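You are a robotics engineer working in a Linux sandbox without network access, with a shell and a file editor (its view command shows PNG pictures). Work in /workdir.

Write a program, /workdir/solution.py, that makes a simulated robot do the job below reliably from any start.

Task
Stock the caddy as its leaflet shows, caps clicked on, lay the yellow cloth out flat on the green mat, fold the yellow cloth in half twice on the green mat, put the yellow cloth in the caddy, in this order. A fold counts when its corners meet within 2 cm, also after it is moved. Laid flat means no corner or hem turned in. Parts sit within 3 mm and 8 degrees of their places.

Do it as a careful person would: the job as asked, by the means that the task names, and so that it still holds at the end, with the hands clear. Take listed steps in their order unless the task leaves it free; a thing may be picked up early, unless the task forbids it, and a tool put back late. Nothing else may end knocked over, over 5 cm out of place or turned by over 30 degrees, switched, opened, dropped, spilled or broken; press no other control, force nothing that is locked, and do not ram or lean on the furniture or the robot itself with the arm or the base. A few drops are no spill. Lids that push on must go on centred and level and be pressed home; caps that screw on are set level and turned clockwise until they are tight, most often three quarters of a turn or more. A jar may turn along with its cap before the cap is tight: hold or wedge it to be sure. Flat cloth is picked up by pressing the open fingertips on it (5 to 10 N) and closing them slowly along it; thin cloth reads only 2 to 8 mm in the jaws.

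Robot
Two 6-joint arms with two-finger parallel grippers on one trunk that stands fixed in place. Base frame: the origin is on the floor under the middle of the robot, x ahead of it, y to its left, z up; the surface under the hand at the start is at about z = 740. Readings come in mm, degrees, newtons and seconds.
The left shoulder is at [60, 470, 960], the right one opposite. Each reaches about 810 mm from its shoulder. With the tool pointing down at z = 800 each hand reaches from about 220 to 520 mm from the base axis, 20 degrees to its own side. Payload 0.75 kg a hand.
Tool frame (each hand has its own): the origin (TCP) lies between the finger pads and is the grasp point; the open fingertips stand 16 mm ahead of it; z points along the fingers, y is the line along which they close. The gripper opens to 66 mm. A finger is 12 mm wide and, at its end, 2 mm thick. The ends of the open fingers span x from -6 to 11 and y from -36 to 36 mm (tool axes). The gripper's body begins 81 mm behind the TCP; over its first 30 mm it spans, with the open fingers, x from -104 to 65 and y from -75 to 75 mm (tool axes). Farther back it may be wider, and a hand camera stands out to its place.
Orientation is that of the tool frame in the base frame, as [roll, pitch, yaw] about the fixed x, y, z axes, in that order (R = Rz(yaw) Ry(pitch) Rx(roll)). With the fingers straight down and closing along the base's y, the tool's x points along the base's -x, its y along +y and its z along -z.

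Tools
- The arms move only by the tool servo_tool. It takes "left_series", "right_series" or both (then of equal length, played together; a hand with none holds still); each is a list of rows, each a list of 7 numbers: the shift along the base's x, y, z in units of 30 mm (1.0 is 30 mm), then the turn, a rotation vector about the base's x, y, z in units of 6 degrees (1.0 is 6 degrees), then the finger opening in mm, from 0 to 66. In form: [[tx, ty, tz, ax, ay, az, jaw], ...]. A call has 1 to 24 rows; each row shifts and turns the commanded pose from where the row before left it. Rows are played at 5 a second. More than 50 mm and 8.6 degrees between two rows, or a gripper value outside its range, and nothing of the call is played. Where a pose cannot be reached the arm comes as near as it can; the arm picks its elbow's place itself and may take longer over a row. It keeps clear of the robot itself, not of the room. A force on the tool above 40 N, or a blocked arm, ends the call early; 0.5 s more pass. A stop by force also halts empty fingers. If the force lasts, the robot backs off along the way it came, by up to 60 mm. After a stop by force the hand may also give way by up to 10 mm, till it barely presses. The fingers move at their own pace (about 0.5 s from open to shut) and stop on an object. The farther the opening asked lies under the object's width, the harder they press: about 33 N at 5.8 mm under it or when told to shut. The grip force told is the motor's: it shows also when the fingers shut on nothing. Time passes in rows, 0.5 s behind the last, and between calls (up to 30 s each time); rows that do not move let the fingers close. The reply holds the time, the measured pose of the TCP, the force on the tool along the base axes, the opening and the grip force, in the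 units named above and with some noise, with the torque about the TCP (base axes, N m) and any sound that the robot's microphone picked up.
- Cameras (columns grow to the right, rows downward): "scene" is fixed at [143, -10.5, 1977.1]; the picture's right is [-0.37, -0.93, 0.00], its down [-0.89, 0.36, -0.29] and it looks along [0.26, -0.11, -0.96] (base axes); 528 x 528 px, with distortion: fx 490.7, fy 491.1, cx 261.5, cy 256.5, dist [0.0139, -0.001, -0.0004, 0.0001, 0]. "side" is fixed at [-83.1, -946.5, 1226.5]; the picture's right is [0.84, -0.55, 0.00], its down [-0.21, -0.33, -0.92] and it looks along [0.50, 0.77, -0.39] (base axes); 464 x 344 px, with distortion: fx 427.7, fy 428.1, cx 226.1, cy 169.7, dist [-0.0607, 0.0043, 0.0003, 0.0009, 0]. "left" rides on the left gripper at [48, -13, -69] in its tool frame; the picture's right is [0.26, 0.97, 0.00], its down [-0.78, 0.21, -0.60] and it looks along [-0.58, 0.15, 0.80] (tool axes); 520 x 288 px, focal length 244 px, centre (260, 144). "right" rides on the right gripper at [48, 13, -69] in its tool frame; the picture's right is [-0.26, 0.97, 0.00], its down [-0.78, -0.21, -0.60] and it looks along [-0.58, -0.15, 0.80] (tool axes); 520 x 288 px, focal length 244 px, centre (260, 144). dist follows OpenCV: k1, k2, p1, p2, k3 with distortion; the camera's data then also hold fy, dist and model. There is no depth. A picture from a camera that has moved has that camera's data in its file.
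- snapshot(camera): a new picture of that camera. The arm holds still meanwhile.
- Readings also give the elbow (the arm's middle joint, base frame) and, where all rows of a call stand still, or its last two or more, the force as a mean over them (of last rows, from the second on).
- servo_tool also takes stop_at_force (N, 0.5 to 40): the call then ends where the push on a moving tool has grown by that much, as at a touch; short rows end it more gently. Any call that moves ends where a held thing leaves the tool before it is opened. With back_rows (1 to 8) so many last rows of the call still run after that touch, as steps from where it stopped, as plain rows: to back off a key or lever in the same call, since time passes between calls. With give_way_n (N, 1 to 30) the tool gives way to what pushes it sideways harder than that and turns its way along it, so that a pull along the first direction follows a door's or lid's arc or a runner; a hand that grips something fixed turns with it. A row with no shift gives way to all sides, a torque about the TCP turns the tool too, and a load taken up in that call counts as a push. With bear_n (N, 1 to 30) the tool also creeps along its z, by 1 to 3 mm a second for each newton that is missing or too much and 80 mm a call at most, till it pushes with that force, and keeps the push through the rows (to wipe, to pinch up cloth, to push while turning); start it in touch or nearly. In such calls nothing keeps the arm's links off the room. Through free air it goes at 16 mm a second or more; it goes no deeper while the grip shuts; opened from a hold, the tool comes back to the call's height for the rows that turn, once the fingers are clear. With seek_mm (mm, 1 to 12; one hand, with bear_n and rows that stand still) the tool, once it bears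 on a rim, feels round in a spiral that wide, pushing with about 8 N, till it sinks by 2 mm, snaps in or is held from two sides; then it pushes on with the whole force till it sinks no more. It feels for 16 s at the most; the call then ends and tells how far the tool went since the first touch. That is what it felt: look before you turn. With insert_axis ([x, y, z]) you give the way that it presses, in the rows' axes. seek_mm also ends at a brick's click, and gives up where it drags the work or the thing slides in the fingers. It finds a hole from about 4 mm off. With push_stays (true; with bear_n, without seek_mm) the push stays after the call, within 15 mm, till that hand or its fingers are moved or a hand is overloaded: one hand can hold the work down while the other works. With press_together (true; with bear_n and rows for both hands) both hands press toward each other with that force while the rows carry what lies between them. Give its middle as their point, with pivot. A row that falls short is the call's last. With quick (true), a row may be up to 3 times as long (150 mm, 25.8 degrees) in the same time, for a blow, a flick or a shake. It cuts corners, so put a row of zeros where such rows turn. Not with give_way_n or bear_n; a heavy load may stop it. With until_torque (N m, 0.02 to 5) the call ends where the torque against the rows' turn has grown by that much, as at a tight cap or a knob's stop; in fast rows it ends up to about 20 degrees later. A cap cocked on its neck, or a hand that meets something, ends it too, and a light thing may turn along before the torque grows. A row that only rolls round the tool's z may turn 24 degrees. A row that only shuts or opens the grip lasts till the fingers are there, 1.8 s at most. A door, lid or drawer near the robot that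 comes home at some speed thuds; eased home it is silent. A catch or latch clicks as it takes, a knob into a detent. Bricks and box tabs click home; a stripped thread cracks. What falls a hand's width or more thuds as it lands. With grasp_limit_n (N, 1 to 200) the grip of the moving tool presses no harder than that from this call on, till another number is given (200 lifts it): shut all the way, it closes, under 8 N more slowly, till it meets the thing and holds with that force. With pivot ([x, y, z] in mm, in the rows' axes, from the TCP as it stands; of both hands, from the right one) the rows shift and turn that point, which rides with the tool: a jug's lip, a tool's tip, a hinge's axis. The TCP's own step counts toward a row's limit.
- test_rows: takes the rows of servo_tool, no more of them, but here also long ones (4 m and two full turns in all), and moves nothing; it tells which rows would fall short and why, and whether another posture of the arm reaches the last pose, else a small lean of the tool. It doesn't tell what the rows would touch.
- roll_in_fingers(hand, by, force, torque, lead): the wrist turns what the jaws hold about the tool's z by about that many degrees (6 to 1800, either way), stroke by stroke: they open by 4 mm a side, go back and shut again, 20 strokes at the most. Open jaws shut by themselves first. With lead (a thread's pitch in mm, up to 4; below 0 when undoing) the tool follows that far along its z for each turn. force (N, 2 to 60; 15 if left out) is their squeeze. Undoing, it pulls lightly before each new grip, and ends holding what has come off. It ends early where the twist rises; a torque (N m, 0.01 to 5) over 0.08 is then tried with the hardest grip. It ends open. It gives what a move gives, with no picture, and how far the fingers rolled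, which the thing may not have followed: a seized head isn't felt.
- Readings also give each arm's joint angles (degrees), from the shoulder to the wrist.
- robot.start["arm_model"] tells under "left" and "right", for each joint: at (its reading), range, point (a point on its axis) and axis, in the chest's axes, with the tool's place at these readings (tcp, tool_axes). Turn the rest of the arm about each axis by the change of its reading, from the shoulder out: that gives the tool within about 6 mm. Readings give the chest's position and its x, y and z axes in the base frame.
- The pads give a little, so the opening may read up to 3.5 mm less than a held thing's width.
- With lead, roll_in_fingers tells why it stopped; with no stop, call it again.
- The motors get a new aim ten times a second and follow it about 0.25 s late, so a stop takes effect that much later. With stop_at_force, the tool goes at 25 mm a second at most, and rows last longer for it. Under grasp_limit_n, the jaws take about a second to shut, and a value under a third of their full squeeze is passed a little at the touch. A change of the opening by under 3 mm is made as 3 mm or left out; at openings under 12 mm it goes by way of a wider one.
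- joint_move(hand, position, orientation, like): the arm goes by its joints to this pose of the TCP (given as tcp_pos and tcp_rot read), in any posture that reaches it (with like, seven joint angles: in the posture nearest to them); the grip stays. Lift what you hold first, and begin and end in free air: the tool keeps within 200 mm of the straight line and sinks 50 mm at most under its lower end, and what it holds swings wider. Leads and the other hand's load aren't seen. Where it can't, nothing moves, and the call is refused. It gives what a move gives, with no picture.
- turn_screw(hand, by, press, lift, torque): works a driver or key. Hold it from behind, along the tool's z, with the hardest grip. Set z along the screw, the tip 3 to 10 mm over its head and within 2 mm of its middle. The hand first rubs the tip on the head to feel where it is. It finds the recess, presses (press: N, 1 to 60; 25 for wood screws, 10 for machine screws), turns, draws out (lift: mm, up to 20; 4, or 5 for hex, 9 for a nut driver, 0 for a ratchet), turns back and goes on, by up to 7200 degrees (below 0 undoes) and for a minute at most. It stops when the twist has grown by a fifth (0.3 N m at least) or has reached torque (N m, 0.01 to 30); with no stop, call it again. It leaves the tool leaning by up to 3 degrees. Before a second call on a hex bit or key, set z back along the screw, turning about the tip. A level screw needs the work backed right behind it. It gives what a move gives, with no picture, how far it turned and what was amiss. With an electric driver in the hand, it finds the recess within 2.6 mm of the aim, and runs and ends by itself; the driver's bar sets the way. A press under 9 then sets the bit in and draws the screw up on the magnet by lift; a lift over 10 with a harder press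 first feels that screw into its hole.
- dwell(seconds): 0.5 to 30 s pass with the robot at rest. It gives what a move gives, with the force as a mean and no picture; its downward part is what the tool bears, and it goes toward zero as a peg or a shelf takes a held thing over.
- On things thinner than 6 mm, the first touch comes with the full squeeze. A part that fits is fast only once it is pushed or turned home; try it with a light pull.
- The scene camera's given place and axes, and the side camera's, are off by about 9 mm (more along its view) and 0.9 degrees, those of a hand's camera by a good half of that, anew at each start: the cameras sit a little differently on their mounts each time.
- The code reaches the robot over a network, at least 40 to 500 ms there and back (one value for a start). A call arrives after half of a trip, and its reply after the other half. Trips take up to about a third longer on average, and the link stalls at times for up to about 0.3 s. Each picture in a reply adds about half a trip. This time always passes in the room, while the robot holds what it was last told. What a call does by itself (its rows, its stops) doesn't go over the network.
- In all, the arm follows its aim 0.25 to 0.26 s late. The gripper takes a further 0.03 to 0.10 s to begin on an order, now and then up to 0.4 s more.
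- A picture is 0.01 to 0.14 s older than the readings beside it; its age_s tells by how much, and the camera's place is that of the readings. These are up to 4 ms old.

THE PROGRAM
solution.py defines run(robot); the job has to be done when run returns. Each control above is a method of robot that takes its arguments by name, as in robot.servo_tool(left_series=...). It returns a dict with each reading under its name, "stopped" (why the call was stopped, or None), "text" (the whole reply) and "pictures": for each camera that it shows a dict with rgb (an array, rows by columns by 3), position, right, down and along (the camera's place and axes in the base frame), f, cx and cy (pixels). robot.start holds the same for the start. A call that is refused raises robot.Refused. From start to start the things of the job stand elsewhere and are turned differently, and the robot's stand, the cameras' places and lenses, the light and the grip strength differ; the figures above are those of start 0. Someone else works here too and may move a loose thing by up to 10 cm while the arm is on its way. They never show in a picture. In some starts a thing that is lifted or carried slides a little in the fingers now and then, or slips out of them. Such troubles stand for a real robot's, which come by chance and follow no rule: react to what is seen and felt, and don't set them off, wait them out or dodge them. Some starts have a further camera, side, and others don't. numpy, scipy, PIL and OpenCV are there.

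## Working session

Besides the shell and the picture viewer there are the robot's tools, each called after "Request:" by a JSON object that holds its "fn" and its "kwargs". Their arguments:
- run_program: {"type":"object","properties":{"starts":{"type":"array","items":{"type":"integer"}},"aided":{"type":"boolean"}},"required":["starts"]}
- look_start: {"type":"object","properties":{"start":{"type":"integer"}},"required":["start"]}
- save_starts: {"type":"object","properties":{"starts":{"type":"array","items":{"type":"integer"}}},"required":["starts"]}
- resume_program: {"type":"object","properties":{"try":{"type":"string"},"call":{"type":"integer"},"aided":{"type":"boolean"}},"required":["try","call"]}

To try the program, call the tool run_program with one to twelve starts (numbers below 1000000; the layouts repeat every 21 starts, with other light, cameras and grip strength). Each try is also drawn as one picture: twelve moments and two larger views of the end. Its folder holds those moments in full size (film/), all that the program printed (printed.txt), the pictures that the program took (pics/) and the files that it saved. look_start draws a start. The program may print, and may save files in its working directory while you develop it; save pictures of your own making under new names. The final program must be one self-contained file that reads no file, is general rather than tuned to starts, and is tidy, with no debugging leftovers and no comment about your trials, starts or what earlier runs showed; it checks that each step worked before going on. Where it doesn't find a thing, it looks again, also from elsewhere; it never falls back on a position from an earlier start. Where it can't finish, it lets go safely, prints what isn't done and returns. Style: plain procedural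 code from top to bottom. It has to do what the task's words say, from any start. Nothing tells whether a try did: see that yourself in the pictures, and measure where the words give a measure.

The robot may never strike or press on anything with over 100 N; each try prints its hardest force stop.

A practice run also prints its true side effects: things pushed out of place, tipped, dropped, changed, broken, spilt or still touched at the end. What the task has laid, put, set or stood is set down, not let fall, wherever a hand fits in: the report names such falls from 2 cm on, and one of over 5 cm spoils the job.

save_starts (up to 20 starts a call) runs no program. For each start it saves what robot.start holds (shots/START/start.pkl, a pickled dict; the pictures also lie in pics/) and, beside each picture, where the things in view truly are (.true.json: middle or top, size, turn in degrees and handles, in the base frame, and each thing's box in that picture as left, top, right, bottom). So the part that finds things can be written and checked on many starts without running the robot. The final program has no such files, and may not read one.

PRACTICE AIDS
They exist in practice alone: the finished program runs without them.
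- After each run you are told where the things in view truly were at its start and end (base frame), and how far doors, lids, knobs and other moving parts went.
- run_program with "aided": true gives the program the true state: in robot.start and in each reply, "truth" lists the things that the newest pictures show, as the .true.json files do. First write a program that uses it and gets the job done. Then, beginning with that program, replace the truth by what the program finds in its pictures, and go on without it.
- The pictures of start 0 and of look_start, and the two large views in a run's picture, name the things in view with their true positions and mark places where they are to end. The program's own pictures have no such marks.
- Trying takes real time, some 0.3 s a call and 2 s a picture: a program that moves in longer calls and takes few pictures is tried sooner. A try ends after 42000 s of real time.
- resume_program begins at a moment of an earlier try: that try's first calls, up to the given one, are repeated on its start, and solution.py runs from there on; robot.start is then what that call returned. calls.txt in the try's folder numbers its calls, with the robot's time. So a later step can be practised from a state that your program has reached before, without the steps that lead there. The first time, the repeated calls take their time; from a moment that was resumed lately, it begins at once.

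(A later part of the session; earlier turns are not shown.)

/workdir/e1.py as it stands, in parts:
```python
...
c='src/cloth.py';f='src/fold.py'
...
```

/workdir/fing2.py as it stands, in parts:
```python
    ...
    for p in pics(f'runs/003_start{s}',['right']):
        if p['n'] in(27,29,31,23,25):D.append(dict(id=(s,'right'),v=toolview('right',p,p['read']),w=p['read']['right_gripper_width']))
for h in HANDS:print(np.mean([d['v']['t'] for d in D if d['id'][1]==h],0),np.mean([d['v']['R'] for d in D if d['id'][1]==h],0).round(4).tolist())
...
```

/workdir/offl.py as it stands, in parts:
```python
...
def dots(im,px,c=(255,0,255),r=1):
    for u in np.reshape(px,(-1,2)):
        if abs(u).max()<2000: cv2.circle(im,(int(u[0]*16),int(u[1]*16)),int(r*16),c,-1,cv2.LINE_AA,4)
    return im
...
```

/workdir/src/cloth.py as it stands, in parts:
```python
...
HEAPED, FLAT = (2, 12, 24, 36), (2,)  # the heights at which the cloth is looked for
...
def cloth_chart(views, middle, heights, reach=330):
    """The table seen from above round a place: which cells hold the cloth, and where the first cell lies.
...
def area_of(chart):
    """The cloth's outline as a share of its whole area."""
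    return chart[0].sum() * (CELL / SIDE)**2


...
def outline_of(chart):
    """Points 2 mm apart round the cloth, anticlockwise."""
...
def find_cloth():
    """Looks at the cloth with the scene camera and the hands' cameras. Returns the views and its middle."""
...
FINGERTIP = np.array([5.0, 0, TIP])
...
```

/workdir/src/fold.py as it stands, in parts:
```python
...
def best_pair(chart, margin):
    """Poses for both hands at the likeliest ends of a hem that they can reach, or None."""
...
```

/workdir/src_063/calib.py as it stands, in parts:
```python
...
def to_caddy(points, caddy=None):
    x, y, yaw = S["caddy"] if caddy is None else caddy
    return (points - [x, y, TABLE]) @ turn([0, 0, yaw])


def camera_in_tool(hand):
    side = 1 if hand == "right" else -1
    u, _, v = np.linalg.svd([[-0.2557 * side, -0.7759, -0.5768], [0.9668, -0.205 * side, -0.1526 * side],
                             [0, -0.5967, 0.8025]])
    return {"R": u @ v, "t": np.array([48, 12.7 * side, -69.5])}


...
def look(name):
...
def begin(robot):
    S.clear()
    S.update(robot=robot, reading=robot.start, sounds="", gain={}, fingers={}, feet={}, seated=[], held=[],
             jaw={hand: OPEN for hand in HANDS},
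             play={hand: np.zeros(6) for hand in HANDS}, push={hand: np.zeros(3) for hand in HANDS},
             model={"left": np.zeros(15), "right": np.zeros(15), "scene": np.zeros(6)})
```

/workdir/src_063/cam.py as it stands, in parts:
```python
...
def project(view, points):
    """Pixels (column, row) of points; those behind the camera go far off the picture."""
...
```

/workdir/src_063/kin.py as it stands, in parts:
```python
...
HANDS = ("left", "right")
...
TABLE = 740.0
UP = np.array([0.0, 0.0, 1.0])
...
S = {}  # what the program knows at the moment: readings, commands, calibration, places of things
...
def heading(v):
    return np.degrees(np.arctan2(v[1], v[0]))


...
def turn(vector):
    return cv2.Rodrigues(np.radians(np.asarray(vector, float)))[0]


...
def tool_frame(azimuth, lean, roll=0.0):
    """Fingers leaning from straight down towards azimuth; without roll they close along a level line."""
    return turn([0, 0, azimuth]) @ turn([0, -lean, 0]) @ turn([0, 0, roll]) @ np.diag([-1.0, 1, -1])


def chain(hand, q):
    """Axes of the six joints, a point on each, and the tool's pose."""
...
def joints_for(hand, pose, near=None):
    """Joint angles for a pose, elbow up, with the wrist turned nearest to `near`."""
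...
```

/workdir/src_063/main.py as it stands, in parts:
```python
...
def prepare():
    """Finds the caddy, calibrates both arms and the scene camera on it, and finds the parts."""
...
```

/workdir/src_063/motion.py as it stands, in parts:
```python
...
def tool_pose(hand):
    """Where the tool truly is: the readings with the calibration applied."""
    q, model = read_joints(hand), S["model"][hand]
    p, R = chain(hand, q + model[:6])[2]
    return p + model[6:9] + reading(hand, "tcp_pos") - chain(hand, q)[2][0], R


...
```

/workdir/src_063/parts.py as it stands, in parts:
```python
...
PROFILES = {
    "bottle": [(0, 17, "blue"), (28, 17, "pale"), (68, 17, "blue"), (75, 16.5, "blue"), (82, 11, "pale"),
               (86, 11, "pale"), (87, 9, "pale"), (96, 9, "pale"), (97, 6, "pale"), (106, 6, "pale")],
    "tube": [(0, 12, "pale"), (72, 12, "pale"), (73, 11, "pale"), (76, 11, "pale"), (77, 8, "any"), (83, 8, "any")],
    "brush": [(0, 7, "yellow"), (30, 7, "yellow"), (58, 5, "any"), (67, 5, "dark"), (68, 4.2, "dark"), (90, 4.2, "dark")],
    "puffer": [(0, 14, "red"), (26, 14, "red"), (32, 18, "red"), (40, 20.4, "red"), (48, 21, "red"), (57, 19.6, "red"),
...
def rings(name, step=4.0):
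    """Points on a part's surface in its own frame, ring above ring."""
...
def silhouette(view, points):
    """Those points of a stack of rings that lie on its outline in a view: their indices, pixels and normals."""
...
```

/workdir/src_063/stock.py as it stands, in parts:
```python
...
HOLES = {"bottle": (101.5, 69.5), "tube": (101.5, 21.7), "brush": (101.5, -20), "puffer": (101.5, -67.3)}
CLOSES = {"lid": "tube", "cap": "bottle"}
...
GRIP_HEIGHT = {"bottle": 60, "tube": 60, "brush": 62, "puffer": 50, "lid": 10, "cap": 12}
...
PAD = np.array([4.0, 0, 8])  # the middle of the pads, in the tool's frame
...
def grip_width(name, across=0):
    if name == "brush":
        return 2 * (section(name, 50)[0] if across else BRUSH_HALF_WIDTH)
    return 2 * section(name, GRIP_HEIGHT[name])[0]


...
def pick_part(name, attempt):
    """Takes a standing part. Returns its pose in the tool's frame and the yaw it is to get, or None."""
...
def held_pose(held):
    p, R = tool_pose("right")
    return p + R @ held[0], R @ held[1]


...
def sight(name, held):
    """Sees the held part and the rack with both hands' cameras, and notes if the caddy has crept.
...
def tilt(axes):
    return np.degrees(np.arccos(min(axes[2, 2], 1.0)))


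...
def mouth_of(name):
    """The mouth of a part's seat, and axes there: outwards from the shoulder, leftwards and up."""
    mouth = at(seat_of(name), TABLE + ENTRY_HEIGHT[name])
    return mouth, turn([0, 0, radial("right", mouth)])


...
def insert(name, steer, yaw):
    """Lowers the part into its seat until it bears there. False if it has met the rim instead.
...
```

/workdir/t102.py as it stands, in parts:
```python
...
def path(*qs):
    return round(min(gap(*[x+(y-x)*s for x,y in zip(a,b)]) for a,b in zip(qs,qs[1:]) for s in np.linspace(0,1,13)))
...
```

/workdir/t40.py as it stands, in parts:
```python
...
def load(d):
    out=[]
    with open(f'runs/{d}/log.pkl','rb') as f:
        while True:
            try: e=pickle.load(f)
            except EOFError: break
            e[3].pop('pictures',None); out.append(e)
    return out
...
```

```bash
cd /workdir && cat > pr.py <<'EOF'
# offline replay of an unaided run from its own pictures (joints from the camera poses)
from offl import *
import offl,json,glob,time,sys
np.set_printoptions(precision=1,suppress=True,linewidth=170)
offl.shots=lambda *a:None; offl.report=lambda *a:None; offl.true_off=lambda *a:None
MIR={'left':np.array([-1,1,1,-1,1,-1]),'right':np.ones(6)}
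def picture(run,n,cam):
    j=json.load(open(f'runs/{run}/pics/{n:03d}_{cam}.json')); j['rgb']=cv2.imread(f'runs/{run}/pics/{n:03d}_{cam}.png')[:,:,::-1].copy(); return j
def pose_of(j,hand):
    u,_,v=np.linalg.svd(np.array([j['right'],j['down'],j['along']]).T); c=camera_in_tool(hand); R=u@v@c['R'].T; return np.array(j['position'])-R@c['t'],R
def listing(run):
    return sorted((int(b.split('_')[0]),b[:-4].split('_')[1]) for b in map(os.path.basename,glob.glob(f'runs/{run}/pics/*.png')))
class PicBot:
    Refused=RuntimeError
    def __init__(s,run):
        s.run=run; s.L=[l for l in listing(run) if l[0]>0]; s.n=0; s.w=4.0; s.rep={'time':0.0,'stopped':None}; s.q={}; s.trace=[]; s.loud=False
        for h in HANDS:
            s.set(h,pose_of(picture(run,0,h),h)); s.rep[h+'_gripper_width']=66.0; s.rep[h+'_grasp_force']=0.0; s.rep[h+'_contact_force']=np.zeros(3)
        s.start=dict(s.rep)
    def set(s,h,pose,near=None):
        s.q[h]=joints_for(h,pose,near); s.rep[h+'_joint angles']=np.insert(s.q[h]*MIR[h],2,0); s.rep[h+'_tcp_pos']=chain(h,s.q[h])[2][0]
    def servo_tool(s,**kw):
        n=max(len(kw.get(h+'_series',[])) for h in HANDS); assert 1<=n<=24
        for i in range(n):
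            for h in HANDS:
                if h+'_series' not in kw: continue
                r=np.array(kw[h+'_series'][i]); assert np.isfinite(r).all() and 0<=r[6]<=66,r
                p,R=chain(h,s.q[h])[2]; s.set(h,(p+30*r[:3],turn(6*r[3:6])@R),s.q[h]); s.rep[h+'_gripper_width']=max(r[6],s.w)
            S['reading']=dict(s.rep); s.trace.append({h:(tool_pose(h),s.rep[h+'_gripper_width']) for h in HANDS})
        s.rep['time']+=1; return dict(s.rep)
    def snapshot(s,camera):
        s.n=next(n for n,c in s.L if n>s.n and c==camera); j=picture(s.run,s.n,camera)
        if s.loud: print('   [pic',s.n,camera,']')
        if camera in HANDS: s.set(camera,pose_of(j,camera))
        return dict(s.rep,pictures={camera:j})
    def test_rows(s,**k): return {}
def prepared(run):
    f=f'v/prep_{run}.pkl'; rb=PicBot(run); begin(rb)
    if os.path.exists(f): st,rb.n=pickle.load(open(f,'rb')); S.update(st)
    else:
        prepare(); st={k:S[k] for k in('gain','feet','model','caddy','front','leaflet','aside','heap')}; st['fingers']={h:None for h in HANDS}; pickle.dump((st,rb.n),open(f,'wb'))
    return rb
def stocked(run):
    rb=prepared(run); S['feet']={}; S['seated']=list(PROFILES); return rb
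def view_at(n,cam,width=66.0):
    rb=S['robot']; rb.n=n-1
    if cam in HANDS: rb.rep[cam+'_gripper_width']=width
    v=look(cam); v['n']=n; return v
if __name__=='__main__':
    for k in sys.argv[1:]:
        t=time.time(); rb=prepared('066_start'+k); print(k,round(time.time()-t),S['caddy'],S['front'],rb.n,S['model']['right'],{k:v[:2].round().tolist() for k,v in S['feet'].items()},flush=True)
EOF
(python3 pr.py 112 106 103 105 107 109 > v/p1.txt 2>&1 &  python3 pr.py 114 104 108 110 111 113 > v/p2.txt 2>&1; wait); cat v/p1.txt v/p2.txt
```

```text
112 11 [ 500.4 -263.5   -0.6] 257.406271385114 41 [-0.   0.3 -0.4 -1.1  0.1 -3.  -0.  -0.  -1.5 -0.1 -0.3  0.2  2.9 -0.5 -2.6] {'bottle': [300.0, -375.0], 'tube': [457.0, -469.0], 'brush': [287.0, -253.0], 'puffer': [361.0, 4.0], 'lid': [331.0, -229.0], 'cap': [386.0, -419.0]}
106 11 [ 487.5 -253.2    0.3] 241.49603760006158 41 [-0.   0.1 -0.1  2.1  2.6  0.5  0.  -0.  -1.2  0.2  0.3  0.4 -8.1 -4.4 -7.1] {'bottle': [401.0, -439.0], 'tube': [499.0, -406.0], 'brush': [310.0, -200.0], 'puffer': [389.0, 46.0], 'lid': [315.0, -144.0], 'cap': [315.0, -23.0]}
103 11 [ 499.1 -312.3   -0.1] 255.0682322293071 41 [ 0.   0.2 -0.3 -1.1  0.8  1.4  0.  -0.  -3.2 -0.2  0.3 -0.3 -3.8 -6.1 -1.7] {'bottle': [318.0, -263.0], 'tube': [307.0, -488.0], 'brush': [402.0, -450.0], 'puffer': [345.0, -135.0], 'lid': [284.0, -396.0], 'cap': [368.0, -34.0]}
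105 11 [ 494.1 -309.6    0.8] 248.08024180749373 43 [-0.   0.2 -0.4 -0.   1.6 -2.3 -0.   0.  -2.1 -0.1 -0.1  0.5  6.8 -2.5  2.6] {'bottle': [389.0, -454.0], 'tube': [335.0, -460.0], 'brush': [282.0, -252.0], 'puffer': [353.0, -152.0], 'lid': [284.0, -336.0], 'cap': [298.0, -513.0]}
107 11 [ 499.1 -212.    -0.1] 255.11113295230103 41 [  0.    0.2  -0.   -1.    0.8   2.   -0.    0.   -0.4  -0.6  -0.2  -0.   -4.4   1.6 -14. ] {'bottle': [427.0, 66.0], 'tube': [470.0, -371.0], 'brush': [280.0, -176.0], 'puffer': [369.0, -6.0], 'lid': [315.0, -305.0], 'cap': [291.0, -384.0]}
109 12 [ 497.8 -251.     0.3] 252.7544033980414 40 [ -0.    0.2  -0.4   2.6   0.1   1.   -0.    0.   -1.8   0.2   0.    0.5  -5.2   0.6 -12.7] {'bottle': [309.0, -369.0], 'tube': [397.0, -409.0], 'brush': [301.0, -281.0], 'puffer': [406.0, 5.0], 'lid': [473.0, -114.0], 'cap': [305.0, -130.0]}
114 10 [ 497.8 -258.3    0. ] 252.79864888740616 44 [ 0.   0.4 -0.6  0.6  0.4 -1.1  0.   0.  -1.8 -0.3 -0.   0.5 -6.4  0.8 -4.6] {'bottle': [393.0, 23.0], 'tube': [383.0, -439.0], 'brush': [296.0, -292.0], 'puffer': [261.0, 7.0], 'lid': [298.0, -349.0], 'cap': [293.0, -76.0]}
104 10 [ 502.1 -260.3    0. ] 257.05330025613506 41 [-0.   0.2 -0.2 -0.  -1.2 -2.1 -0.  -0.  -0.8 -0.9 -0.   0.5  1.6 -0.   8. ] {'bottle': [391.0, -36.0], 'tube': [322.0, -260.0], 'brush': [298.0, -188.0], 'puffer': [286.0, -49.0], 'lid': [365.0, -403.0], 'cap': [331.0, -354.0]}
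108 10 [ 549.8 -253.6    0.4] 303.7552187848488 41 [-0.   0.2 -0.7  1.9  0.  -2.9 -0.  -0.  -2.7 -0.1  0.1  0.1  3.3  1.4 -1.4] {'bottle': [373.0, -195.0], 'tube': [354.0, -394.0], 'brush': [367.0, -283.0], 'puffer': [502.0, -66.0], 'lid': [482.0, -404.0], 'cap': [369.0, 84.0]}
110 11 [ 510.5 -277.1   -1.7] 269.46712211546725 41 [-0.   1.1 -1.1 -6.5 -0.7  0.4 -0.  -0.  -1.  -0.3 -0.   0.5 -2.4  2.1 -8.2] {'tube': [463.0, -431.0], 'brush': [326.0, -218.0], 'puffer': [507.0, -98.0], 'lid': [369.0, -412.0], 'cap': [330.0, -91.0]}
111 10 [ 498.2 -250.8    0.9] 250.184142589974 40 [ 0.   0.4 -0.6  2.7 -0.3 -5.8 -0.  -0.  -1.2 -0.4  0.4  0.5  2.2 -5.4  4.9] {'bottle': [285.0, -195.0], 'tube': [374.0, -404.0], 'brush': [292.0, -321.0], 'puffer': [390.0, -34.0], 'lid': [357.0, -97.0], 'cap': [330.0, -417.0]}
113 12 [ 495.3 -252.3    0.5] 249.25915221585478 47 [ 0.   0.5 -1.   2.1  1.5  0.5  0.  -0.  -2.5 -0.1 -0.4 -0.1  3.9 -2.2  0.7] {'bottle': [300.0, -386.0], 'tube': [375.0, -471.0], 'brush': [285.0, -307.0], 'puffer': [415.0, -67.0], 'lid': [320.0, -150.0], 'cap': [473.0, -417.0]}
```

```bash
cd /workdir && cat > t106.py <<'EOF'
from pr import *
ims=[]
for run,sc,hv in (('066_start112',320,326),('066_start114',956,966)):
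    rb=stocked(run)
    view_at(hv,'right',46); p,R=tool_pose('right')
    print(run,'fingertips in caddy frame',[to_caddy(p+R@(FINGERTIP+[0,s*23,0])) for s in(-1,1)])
    rb.n=sc-1; views,middle=find_cloth()
    for hs in (FLAT,HEAPED):
        chart=cloth_chart(views,middle,hs); o=outline_of(chart); print('  heights',hs,'area',round(area_of(chart),2),'outline reaches y',to_caddy(o)[:,1].min().round())
    poses=best_pair(chart,12 if area_of(chart)>0.56 else 16)
    print('  plan',{h:[to_caddy(p+R@(FINGERTIP+[0,s*23,0])) for s in(-1,1)] for h,(p,R) in poses.items()})
EOF
python3 t106.py
```

```text
066_start112 fingertips in caddy frame [array([-72.3,  83.4, 107.7]), array([-78.6, 129. , 106.5])]
  heights (2,) area 0.76 outline reaches y 70.0
  heights (2, 12, 24, 36) area 0.76 outline reaches y 70.0
  plan {'left': [array([ 21. , 411. ,   1.7]), array([ 67. , 411.3,   1.7])], 'right': [array([ 82.5, 160.5,   2.5]), array([ 36.6, 157.6,   2.5])]}
066_start114 fingertips in caddy frame [array([-74.1,  78.5, 108.7]), array([-92. , 120.9, 107.5])]
  heights (2,) area 0.4 outline reaches y 64.0
  heights (2, 12, 24, 36) area 0.41 outline reaches y 64.0
  plan {'left': [array([-146.1,  240.5,    2.5]), array([-100.1,  240.1,    2.5])], 'right': [array([-76. ,  81.4,   0. ]), array([-82.3, 127. ,   0. ])]}
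```

```bash
cd /workdir; cat > t107.py <<'EOF'
from pr import *
run='066_start106'; rb=prepared(run); offl.QUIET=False
S['seated']=['bottle','tube','brush']; [S['feet'].pop(k,None) for k in S['seated']]
rb.n=192; rb.w=40.0; rb.loud=True
held,yaw=pick_part('puffer',0); S['feet'].pop('puffer'); print('held',held[0],yaw)
offl.QUIET=False
for l,r in ((210,211),(217,218),(230,231),(243,244),(251,252),(255,256),(259,260),(263,264),(268,269),(272,273),(276,277),(287,288),(294,295),(306,307)):
    rb.loud=False; rb.n=l-1; rb.rep['left_gripper_width']=66.0
    rb.set('right',pose_of(picture(run,r,'right'),'right')); S['reading']=dict(rb.rep); S['jaw']['right']=0
    before=held
    held,steer,fit=sight('puffer',held)
    mouth,axes=mouth_of('puffer')
    print(l,'fit',round(fit,2),'held',held[0],'foot off mouth',(held_pose(steer)[0]-mouth)@axes,'tilt',round(tilt(held_pose(steer)[1]),1),'\n')
EOF
python3 t107.py 2>&1 | cut -c1-260
```

```text
   [pic 193 right ]
first puffer [389.6  44.5   3. ] 0.93 1.0
plans [[2.1, 20.0, 57.4, 45.0, 41.4], [2.1, 26.0, 57.4, 45.0, 41.4]]
   [pic 197 right ]
second [388.8  44.2   3.5] 0.94 [388.9  44.2   0.6] 20 57 45
off [-2.7 -4.1 -5.4]
width 40.0 0.0
held [13.8 -0.  51.8] 44.66002833986735
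sight [-0.   0.  -0.1  0.8  0.5  0.  -0.  -0.1  0.1 -0.8  0.7  0.2  2.   0.1 -1.9  0.6  4.5 -0.   0.1 -0.1] 0.31 [323, 60] [33, 31] puffer EST [-5.5 -1.7 41.2] 3 TRUE None
210 fit 0.31 held [19.5 -0.4 48.5] foot off mouth [-7.9 -2.1 19.3] tilt 3.0 

sight [-0.   0.  -0.1  0.8  0.6 -0.3 -0.  -0.1  0.1 -0.7  0.7 -0.2  1.1 -0.1  1.7 -0.3  0.9 -0.1 -0.1 -0. ] 0.36 [342, 67] [39, 33] puffer EST [-3.7 -5.5 51.4] 6 TRUE None
217 fit 0.36 held [21.4 -0.2 49.8] foot off mouth [-9.9 -8.4 29.7] tilt 6.5 

sight [-0.   0.  -0.1  0.9  0.5 -0.4 -0.  -0.   0.1 -0.7  0.7 -0.3  2.9 -0.1  2.4  0.4  1.7 -0.  -0.   0. ] 0.33 [331, 67] [49, 38] puffer EST [-4.3 -6.8 48.9] 8 TRUE None
230 fit 0.33 held [25.7 -0.7 51.6] foot off mouth [-11.6 -10.5  27.4] tilt 7.8 

sight [-0.   0.  -0.1  0.9  0.7 -0.3 -0.   0.   0.  -0.6  1.2  0.2 -1.4 -0.1  0.9  2.6 -4.2 -0.  -0.1 -0.5] 0.51 [243, 63] [3, 52] puffer EST [3.5 6.5 8. ] 4 TRUE None
243 fit 0.51 held [20.9 -2.9 54. ] foot off mouth [  7.7   1.7 -13.8] tilt 4.5 

sight [-0.  -0.  -0.1  1.   0.6 -0.2  0.1 -0.1 -0.  -0.2  1.2 -0.4 -1.1 -0.7  0.2 -0.6 -1.4 -0.  -0.4  0. ] 0.28 [335, 92] [37, 30] puffer EST [-0.9 -8.8 46.1] 2 TRUE None
251 fit 0.28 held [18.6 -3.2 54.7] foot off mouth [-0.9 -8.1 24.1] tilt 2.4 

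sight [-0.   0.  -0.1  1.1  0.7 -0.2  0.  -0.   0.  -0.2  1.1 -0.3 -2.3 -0.1 -1.3  0.3 -2.4 -0.  -0.   0.1] 0.49 [332, 72] [42, 32] puffer EST [-5.9 -5.9 45.5] 4 TRUE None
255 fit 0.49 held [14.3 -3.5 54.1] foot off mouth [-3.3 -3.7 23.6] tilt 4.1 

sight [-0.   0.  -0.1  1.2  0.9 -0.1  0.  -0.   0.  -0.4  0.9 -0.1 -2.8  0.3 -4.6 -0.2 -1.5  0.   0.2  0.1] 0.72 [324, 82] [45, 39] puffer EST [-3.2 -4.3 52.2] 4 TRUE None
259 fit 0.72 held [10.3 -3.1 49.9] foot off mouth [-0.2 -2.7 30.3] tilt 4.2 

sight [-0.   0.  -0.1  1.3  0.7 -0.2 -0.  -0.   0.  -0.5  1.  -0.  -0.5  0.3 -1.5  0.3  1.  -0.   0.   0. ] 0.73 [338, 79] [45, 41] puffer EST [-6.3 -6.5 53.6] 4 TRUE None
263 fit 0.73 held [10.7 -3.  48.2] foot off mouth [-3.5 -4.1 31.8] tilt 4.5 

sight [-0.   0.  -0.2  1.3  0.9 -0.1 -0.  -0.   0.  -0.5  1.1  0.1 -0.1 -0.1  0.3 -0.1 -0.1 -0.1  0.1 -0.2] 0.7 [325, 78] [40, 41] puffer EST [-3.9 -8.  55.2] 3 TRUE None
268 fit 0.7 held [10.6 -3.  48.5] foot off mouth [-2.8 -6.9 33.3] tilt 3.2 

sight [-0.   0.  -0.1  1.2  1.  -0.2 -0.  -0.   0.  -0.5  1.   0.1  0.2  0.1 -0.2  0.2  0.2 -0.   0.   0. ] 0.72 [326, 69] [43, 40] puffer EST [-7.  -7.1 51.3] 3 TRUE None
272 fit 0.72 held [10.9 -3.  48.2] foot off mouth [-5.9 -5.9 29.3] tilt 3.0 

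sight [-0.   0.  -0.1  1.2  0.9 -0.1 -0.  -0.   0.  -0.5  1.1  0.  -0.1  0.  -0.1 -0.  -0.2  0.1 -0.  -0. ] 0.72 [323, 64] [40, 40] puffer EST [-5.3 -6.4 51. ] 3 TRUE None
276 fit 0.72 held [10.5 -3.  48.2] foot off mouth [-6.8 -7.8 29. ] tilt 3.2 

sight [-0.  -0.  -0.1  1.3  0.7 -0.1 -0.  -0.   0.  -0.6  1.3  0.1 -1.9  0.5  1.5 -0.8 -5.6 -0.   0.1 -0.2] 0.59 [252, 68] [6, 52] puffer EST [4.1 1.7 9. ] 5 TRUE None
287 fit 0.59 held [ 3.9 -1.9 50.9] foot off mouth [  8.9   0.6 -12.9] tilt 4.6 

sight [-0.   0.  -0.2  1.2  0.8 -0.4 -0.  -0.   0.  -0.6  1.1  0.3  1.9 -0.4 -0.8  0.5  5.5 -0.1  0.   0.2] 0.7 [345, 66] [40, 45] puffer EST [ -4.5 -10.4  51.3] 4 TRUE None
294 fit 0.7 held [10.4 -2.7 48.8] foot off mouth [ -7.5 -12.9  29.5] tilt 4.3 

sight [-0.   0.1 -0.1  1.1  1.1 -0.2  0.   0.   0.  -0.4  1.2  0.5  1.7 -0.1  1.8  2.   3.8 -0.1 -0.2 -0.2] 0.53 [253, 63] [10, 43] puffer EST [ 5.   6.7 14.2] 11 TRUE None
306 fit 0.53 held [15.2 -4.4 49.5] foot off mouth [ 0.4 -3.1 -6.8] tilt 10.6 
```

```bash
cd /workdir && cat > t107.py <<'EOF'
from pr import *
def ideal(name,lean):
    R=tool_frame(0,lean); return (PAD+R.T@(-GRIP_HEIGHT[name]*UP))*[1,0,1],R.T
def overlay(name,steer,l,r):
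    out=[]
    for n,h in((l,'left'),(r,'right')):
        v=view_at(n,h,S['robot'].rep[h+'_gripper_width']); im=v['rgb'][:,:,::-1].copy(); foot,axes=held_pose(steer)
        if 'drift' in S: v=dict(v,t=v['t']+S['drift'][3:6] if h=='left' else v['t']+S['drift'][9:12])
        _,px,_=silhouette(v,rings(name)@axes.T+foot); c=project(v,foot+axes[:,2]*45).astype(int); k=3 if h=='left' else 1.2
        im=cv2.resize(im,None,fx=k,fy=k,interpolation=cv2.INTER_CUBIC); dots(im,(px+.5)*k-.5,(0,255,0),1); c=(c*k).astype(int)
        im=cv2.copyMakeBorder(im,200,200,200,200,0)[c[1]+30:c[1]+370,c[0]+100:c[0]+300]; im=np.clip(im*1.7,0,255).astype(np.uint8); cv2.putText(im,str(n),(3,14),0,.5,(0,255,255)); out.append(im)
    return np.hstack(out)
if __name__=='__main__':
    run='066_start106'; rb=prepared(run); offl.QUIET=False
    S['seated']=['bottle','tube','brush']; [S['feet'].pop(k,None) for k in S['seated']+['puffer']]
    rb.w=40.0; held=ideal('puffer',20); ims=[]
    for l,r in ((210,211),(217,218),(230,231),(243,244),(251,252),(255,256),(259,260),(263,264),(276,277),(287,288),(294,295),(306,307)):
        rb.n=l-1; rb.rep['left_gripper_width']=66.0
        rb.set('right',pose_of(picture(run,r,'right'),'right')); S['reading']=dict(rb.rep); S['jaw']['right']=0
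        offl.QUIET=True; held,steer,fit=sight('puffer',held)
        mouth,axes=mouth_of('puffer')
        print(l,'fit',round(fit,2),'held',held[0],'foot off mouth',(held_pose(steer)[0]-mouth)@axes,'tilt',round(tilt(held_pose(steer)[1]),1),'tool lean',round(tilt(-tool_pose('right')[1]),1),to_caddy(tool_pose('right')[0]))
        ims.append(overlay('puffer',steer,l,r))
    cv2.imwrite('v/a.png',np.vstack([np.hstack(ims[i:i+4]) for i in range(0,12,4)]))
EOF
python3 t107.py 2>&1 | cut -c1-260
```

```text
210 fit 0.65 held [24.7 -0.6 59.8] foot off mouth [-8.3 -2.6  6.4] tilt 0.4 tool lean 20.7 [ 95.6 -70.9  97.3]
217 fit 0.73 held [24.6 -1.6 63.8] foot off mouth [-8.  -9.2 15.6] tilt 1.8 tool lean 18.2 [ 97.4 -74.7 109.9]
230 fit 0.7 held [28.8 -1.4 62. ] foot off mouth [-10.9 -11.5  16.9] tilt 4.7 tool lean 18.7 [ 98.  -74.7 110.7]
243 fit 0.48 held [19.8 -3.6 63.9] foot off mouth [ 12.2   3.3 -22.4] tilt 8.4 tool lean 22.5 [104.9 -62.9  69.7]
251 fit 0.27 held [15.6 -3.  64.5] foot off mouth [ 4.5 -4.6 16.5] tilt 10.7 tool lean 23.0 [ 98.7 -78.3 108.3]
255 fit 0.35 held [12.2 -3.6 60.8] foot off mouth [ 0.6 -1.6 18.5] tilt 12.2 tool lean 22.1 [ 92.8 -76.1 105.6]
259 fit 0.45 held [ 6.  -2.5 58.9] foot off mouth [ 5.8  1.5 23.3] tilt 15.4 tool lean 20.7 [ 95.3 -75.1 106.8]
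263 fit 0.46 held [ 5.8 -2.2 58.6] foot off mouth [ 3.5  0.9 23.6] tilt 16.4 tool lean 21.9 [ 92.5 -77.3 106.6]
276 fit 0.5 held [ 5.7 -2.  58.5] foot off mouth [-0.6 -3.3 20.2] tilt 10.4 tool lean 16.1 [ 93.2 -78.  104.2]
287 fit 0.57 held [ 0.7 -1.7 58.7] foot off mouth [ 13.4   3.4 -19.6] tilt 14.7 tool lean 16.0 [101.8 -71.6  63. ]
294 fit 0.48 held [ 5.8 -1.8 59.5] foot off mouth [-1.3 -8.7 19.9] tilt 9.5 tool lean 15.1 [ 94.  -82.1 105. ]
306 fit 0.6 held [11.  -4.  60.6] foot off mouth [  5.8   0.7 -17.3] tilt 4.0 tool lean 11.5 [103.8 -64.9  70.2]
```

View /workdir/v/a.png

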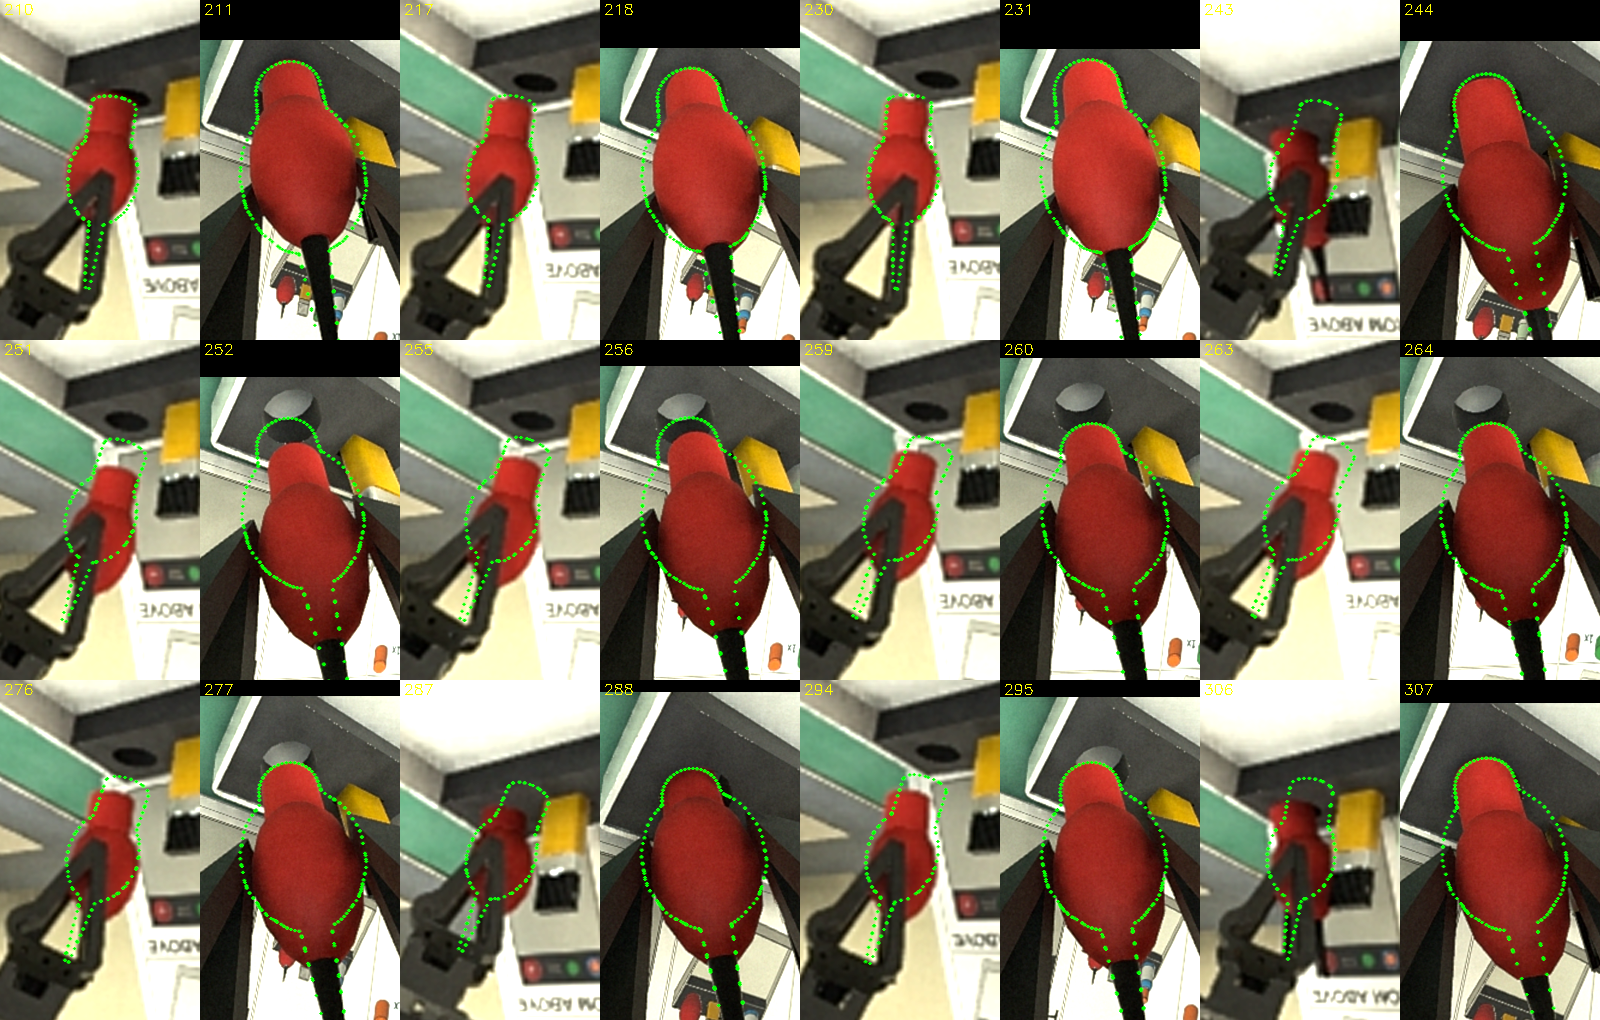

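```bash
cd /workdir && cat > t108.py <<'EOF'
from pr import *
from t107 import overlay
# all sightings: consecutive (left,right) pairs before the cloth stage, grouped by the part whose seat is nearest in order
def sightings(run):
    rb=prepared(run); L=[l for l in rb.L if l[0]>rb.n]; out=[]; names=list(PROFILES); i=-1; fresh_pick=False
    for k,(n,c) in enumerate(L):
        if c=='right' and not(k and L[k-1]==(n-1,'left')): fresh_pick=True
        if c=='scene' and i==5: break
        if c=='right' and k and L[k-1]==(n-1,'left'):
            p,R=pose_of(picture(run,n,'right'),'right'); z=p[2]-TABLE; y=to_caddy(p)[1]
            if fresh_pick:
                cand=[m for m in names if abs(HOLES[CLOSES.get(m,m)][1]-y)<26 and names.index(m)>=i]
                j=min(names.index(m) for m in cand if names.index(m)>i or len(cand)==1 or True) if cand else i
                j=names.index(min(cand,key=lambda m:(names.index(m)==i,names.index(m)))); i=j; out.append((names[i],[])); fresh_pick=False
            out[-1][1].append((n-1,n))
    return out
if __name__=='__main__':
    for k in range(103,115):
        print(k,[(n,len(s)) for n,s in sightings('066_start%d'%k)])
EOF
python3 t108.py
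```

```text
103 [('bottle', 3), ('tube', 2), ('brush', 2), ('puffer', 3), ('lid', 1), ('cap', 1)]
104 [('bottle', 4), ('tube', 2), ('brush', 2), ('puffer', 8), ('lid', 1), ('cap', 1)]
105 [('bottle', 2), ('tube', 3), ('brush', 2), ('puffer', 2), ('lid', 1), ('cap', 1)]
106 [('bottle', 2), ('tube', 2), ('brush', 2), ('puffer', 14), ('lid', 1), ('cap', 1)]
107 [('bottle', 2), ('tube', 2), ('brush', 2), ('puffer', 4), ('lid', 1), ('cap', 1)]
108 [('bottle', 2), ('tube', 2), ('brush', 2), ('puffer', 2), ('lid', 1), ('cap', 1)]
109 [('bottle', 2), ('tube', 2), ('brush', 2), ('puffer', 3), ('lid', 1), ('cap', 1)]
110 [('bottle', 2), ('tube', 4), ('brush', 2), ('puffer', 2), ('lid', 1), ('cap', 1)]
111 [('bottle', 2), ('tube', 2), ('brush', 2), ('puffer', 2), ('lid', 2), ('cap', 1)]
112 [('bottle', 2), ('tube', 2), ('brush', 2), ('puffer', 2), ('lid', 1), ('cap', 1)]
113 [('bottle', 2), ('tube', 2), ('brush', 2), ('puffer', 2), ('lid', 1), ('cap', 1)]
114 [('bottle', 2), ('tube', 2), ('brush', 2), ('puffer', 4), ('lid', 1), ('cap', 1)]
```

```bash
cd /workdir && cat > t109.py <<'EOF'
from pr import *
from t107 import overlay
from t108 import sightings
def replay(run,only=None,ims=None,hook=None):
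    rb=prepared(run); S['seated']=[]; S['feet']={}
    for name,pairs in sightings(run):
        if only is None or name in only:
            rb.w=grip_width(name)-2; held=None
            for l,r in pairs:
                rb.n=l-1; rb.rep['left_gripper_width']=66.0; rb.rep['right_gripper_width']=rb.w
                rb.set('right',pose_of(picture(run,r,'right'),'right')); S['reading']=dict(rb.rep); S['jaw']['right']=0
                R=tool_pose('right')[1]
                if held is None:
                    lean=tilt(-R); R0=tool_frame(heading(np.cross(R[:,1],UP)),min((0,8,14,20,26,32,38,44),key=lambda a:abs(a-lean)))
                    held=(PAD+R0.T@(-GRIP_HEIGHT[name]*UP))*[1,0,1],R0.T@turn([0,0,S['caddy'][2]]); first=held
                extra=hook(name,held,l,r) if hook else ''
                rb.n=l-1; held,steer,fit=sight(name,held); mouth,axes=mouth_of(name)
                print(run[-3:],name,l,'fit %.2f'%fit,'slid',(held[0]-first[0])@first[1]@turn([0,0,S['caddy'][2]-heading(np.cross(R[:,1],UP))]).T,'off',(held_pose(steer)[0]-mouth)@axes,'tilt %.1f'%tilt(held_pose(steer)[1]),'lean %.0f'%tilt(-R),extra,flush=True)
                if ims is not None: ims.append(overlay(name,steer,l,r))
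        S['seated'].append(name)
if __name__=='__main__':
    ims=[]
    for k in sys.argv[2:]: replay('066_start'+k,sys.argv[1].split(','),ims)
    while len(ims)%4: ims.append(0*ims[0])
    cv2.imwrite('v/a.png',np.vstack([np.hstack(ims[i:i+4]) for i in range(0,len(ims),4)]))
EOF
python3 t109.py puffer 104 107 114
```

```text
104 puffer 199 fit 0.23 slid [-2.4 -0.1  0.1] off [ 24.5 124.2  21.2] tilt 4.3 lean 14 
104 puffer 211 fit 0.41 slid [-0.1 -1.  -1.9] off [-8.6 -4.7 20.8] tilt 2.0 lean 13 
104 puffer 223 fit 0.16 slid [ 1.8 -0.6 -2.7] off [-7.4 -6.2 18.4] tilt 1.6 lean 15 
104 puffer 235 fit 0.30 slid [ 0.6 -0.5 -5.1] off [-4.2 -3.8 15.4] tilt 4.4 lean 19 
104 puffer 247 fit 0.42 slid [ 1.8 -1.1 -6.2] off [ 0.4 -1.2 15.3] tilt 6.3 lean 22 
104 puffer 259 fit 0.70 slid [-0.2 -1.2 -7.5] off [-2.5 -0.2 11. ] tilt 2.6 lean 22 
104 puffer 270 fit 0.71 slid [-2.9 -0.6 -9.9] off [-1.3 -2.7  9.5] tilt 2.2 lean 24 
104 puffer 282 fit 0.28 slid [-3.1 -0.2 -9.9] off [  7.3   3.6 -32.2] tilt 3.9 lean 25 
107 puffer 176 fit 0.27 slid [ 6.4 -0.3  0.7] off [ 53.1 128.7  30.4] tilt 18.1 lean 20 
107 puffer 181 fit 0.54 slid [-0.4 -0.2 -0.9] off [-6.7 -7.1 10.4] tilt 3.4 lean 17 
107 puffer 193 fit 0.44 slid [ 3.8  0.8 -5.4] off [-4.6 -3.  12.1] tilt 1.4 lean 17 
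107 puffer 206 fit 0.25 slid [ 3.7  1.6 -6. ] off [  8.    4.1 -31.9] tilt 4.6 lean 20 
114 puffer 180 fit 0.30 slid [2.7 2.4 0.3] off [ 28.3 129.5  25.3] tilt 2.1 lean 20 
114 puffer 192 fit 0.49 slid [ 5.3 -0.2 -4.9] off [-7.3 -0.1 10.4] tilt 2.1 lean 20 
114 puffer 197 fit 0.71 slid [-3.1 -1.8 -0. ] off [-9.  -5.1 10.8] tilt 0.3 lean 25 
114 puffer 210 fit 0.30 slid [-4.3 -1.8 -0.7] off [ -0.4  -0.3 -24.8] tilt 0.7 lean 26 
```

View /workdir/v/a.png

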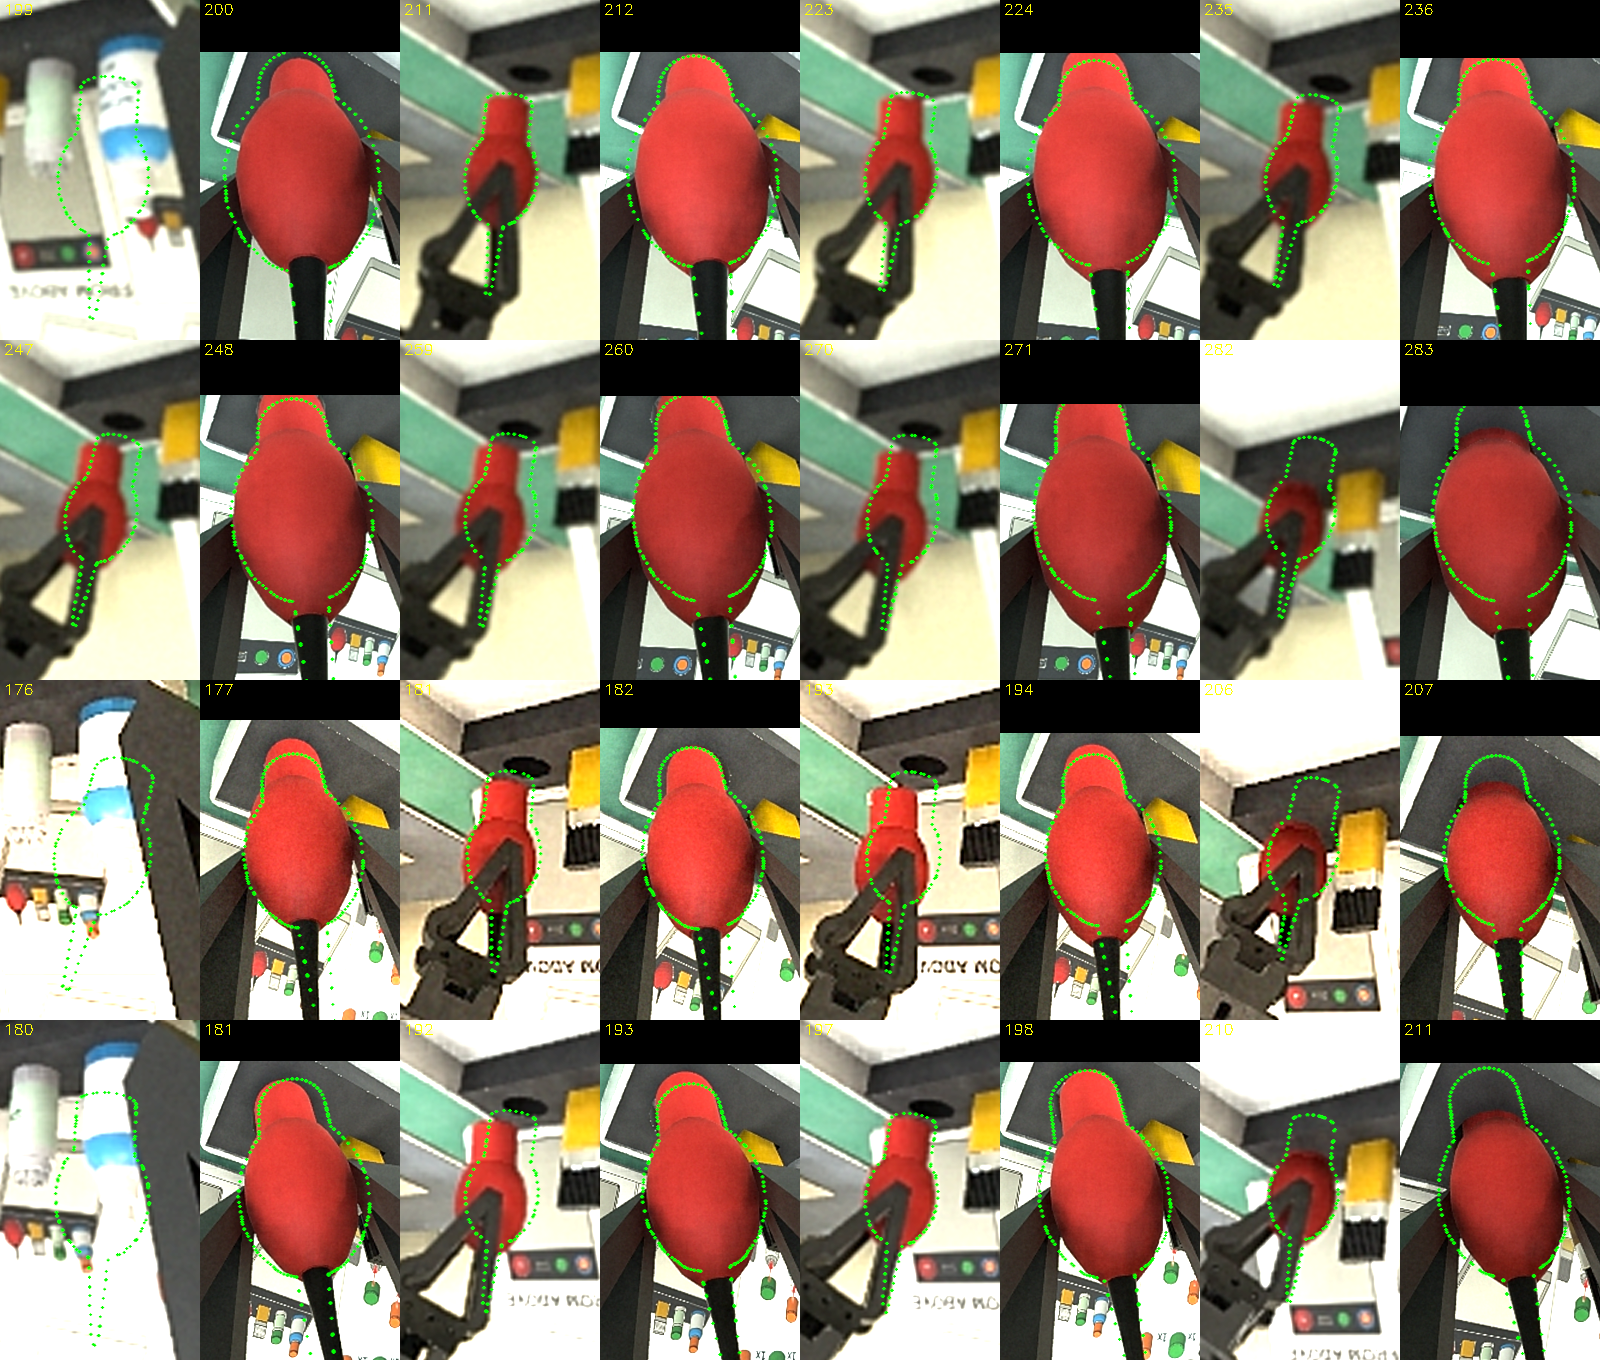

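```bash
cd /workdir && cat > t110.py <<'EOF'
from pr import *
run='066_start104'; rb=prepared(run)
for n,c in rb.L:
    if 160<n<215 and c in HANDS:
        j=picture(run,n,c); p,R=pose_of(j,c); print(n,c,to_caddy(p),j['position'],j.get('age_s'))
EOF
python3 t110.py; grep -n "def from_caddy" -A3 src/calib.py | head -3
```

```text
162 left [-151.8  177.8  180.2] [291.1, -35.8, 960.4] 0.024
163 right [ 85.7 -30.4 110.1] [575.4, -359.1, 899.7] 0.029
175 left [-150.8  177.4  179.8] [292.0, -36.2, 959.9] 0.045
176 right [ 99.  -21.3  75.9] [592.8, -349.7, 866.7] 0.043
183 right [-247.7  200.1  200.3] [237.2, -57.6, 1024.0] 0.048
187 right [-214.7  208.   156.1] [244.7, -100.4, 952.6] 0.049
196 left [-161.2  151.2  171.6] [282.0, -59.8, 949.0] 0.025
199 left [-160.7  150.9  171.7] [282.4, -60.1, 949.0] 0.037
200 right [ 88.1 -75.9  96.3] [537.1, -371.3, 893.2] 0.042
208 left [-163.4  150.3  172.2] [280.7, -60.5, 950.8] 0.041
211 left [-162.9  150.2  173.9] [281.1, -60.5, 952.3] 0.05
212 right [ 91.2 -72.4 106.4] [540.7, -366.2, 904.7] 0.031
38:def from_caddy(points, caddy=None):
39-    x, y, yaw = S["caddy"] if caddy is None else caddy
40-    return points @ turn([0, 0, yaw]).T + [x, y, TABLE]
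```

```bash
cd /workdir && cat > t110.py <<'EOF'
from t109 import *
offl.QUIET=False
def hook(name,held,l,r):
    print('pre',to_caddy(tool_pose('right')[0]),to_caddy(held_pose(held)[0]),S['robot'].q['right'],S.get('drift')); return ''
import t109
replay('066_start114',['puffer'],None,hook)
EOF
python3 t110.py | cut -c1-250
```

```text
pre [ 91.  -74.2  94.5] [ 90.1 -75.   35.7] [41.8 11.3 81.1 -0.  88.4 41.5] None
sight [-0.1 -0.  -0.   0.3  1.2  0.  -0.  -0.   0.  -0.9  0.7 -0.3 -1.8  0.7  0.3 -2.1 -1.   0.1  0.1 -0.1] 0.3 [212, 65] [41, 23] puffer EST [ -6.5 130.4  47.3] 2 TRUE None
114 puffer 180 fit 0.30 slid [2.7 2.4 0.3] off [ 28.3 129.5  25.3] tilt 2.1 lean 20 
pre [ 93.2 -74.6 100.6] [ 91.  -70.1  42.2] [26.8 42.3 67.5  0.7 49.6 -3.5] [-0.  -0.  -0.   0.3  1.2  0.  -0.  -0.   0.  -0.9  0.7 -0.3]
sight [-0.1 -0.  -0.   0.2  1.5  0.2 -0.1 -0.  -0.  -0.5  0.2  0.9 -1.9 -0.1 -0.3  0.3 -3.7  0.1 -0.4  0.4] 0.28 [181, 50] [17, 25] puffer EST [  1.9 138.   13.4] 5 TRUE None
114 puffer 192 fit 0.28 slid [7.6 1.9 1.4] off [ 41.1 136.5  -8.3] tilt 5.2 lean 20 
pre [ 93.1 -75.3  96.1] [ 99.2 -64.9  39.5] [26.7 47.7 64.4  2.8 48.1 -4.8] [-0.  -0.  -0.   0.2  1.5  0.2 -0.  -0.  -0.  -0.5  0.2  0.9]
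sight [-0.  -0.  -0.  -0.   1.6  0.6 -0.  -0.   0.  -0.4  0.3  0.3  0.4 -0.1  0.5 -0.2  0.3 -0.  -0.1 -0.1] 0.25 [301, 69] [17, 21] puffer EST [-8.3 82.2 41.3] 2 TRUE None
114 puffer 197 fit 0.25 slid [7.1 1.9 0.8] off [11.4 81.2 19.3] tilt 1.9 lean 25 
pre [100.3 -68.6  60.8] [106.3 -58.1   3.7] [ 21.4  42.5  67.2   5.   57.2 -25.9] [-0.  -0.  -0.  -0.   1.6  0.6 -0.  -0.   0.  -0.4  0.3  0.3]
sight [-0.1 -0.  -0.1  0.1  1.3  0.5 -0.1 -0.  -0.  -0.2  0.4 -0.1 -1.   0.  -0.2 -0.6 -1.9  0.1 -0.2 -0. ] 0.23 [277, 59] [9, 10] puffer EST [ 1.9 91.3  6.5] 2 TRUE None
114 puffer 210 fit 0.23 slid [9.7 2.5 1.5] off [ 23.4  88.3 -15.5] tilt 2.2 lean 26 
```

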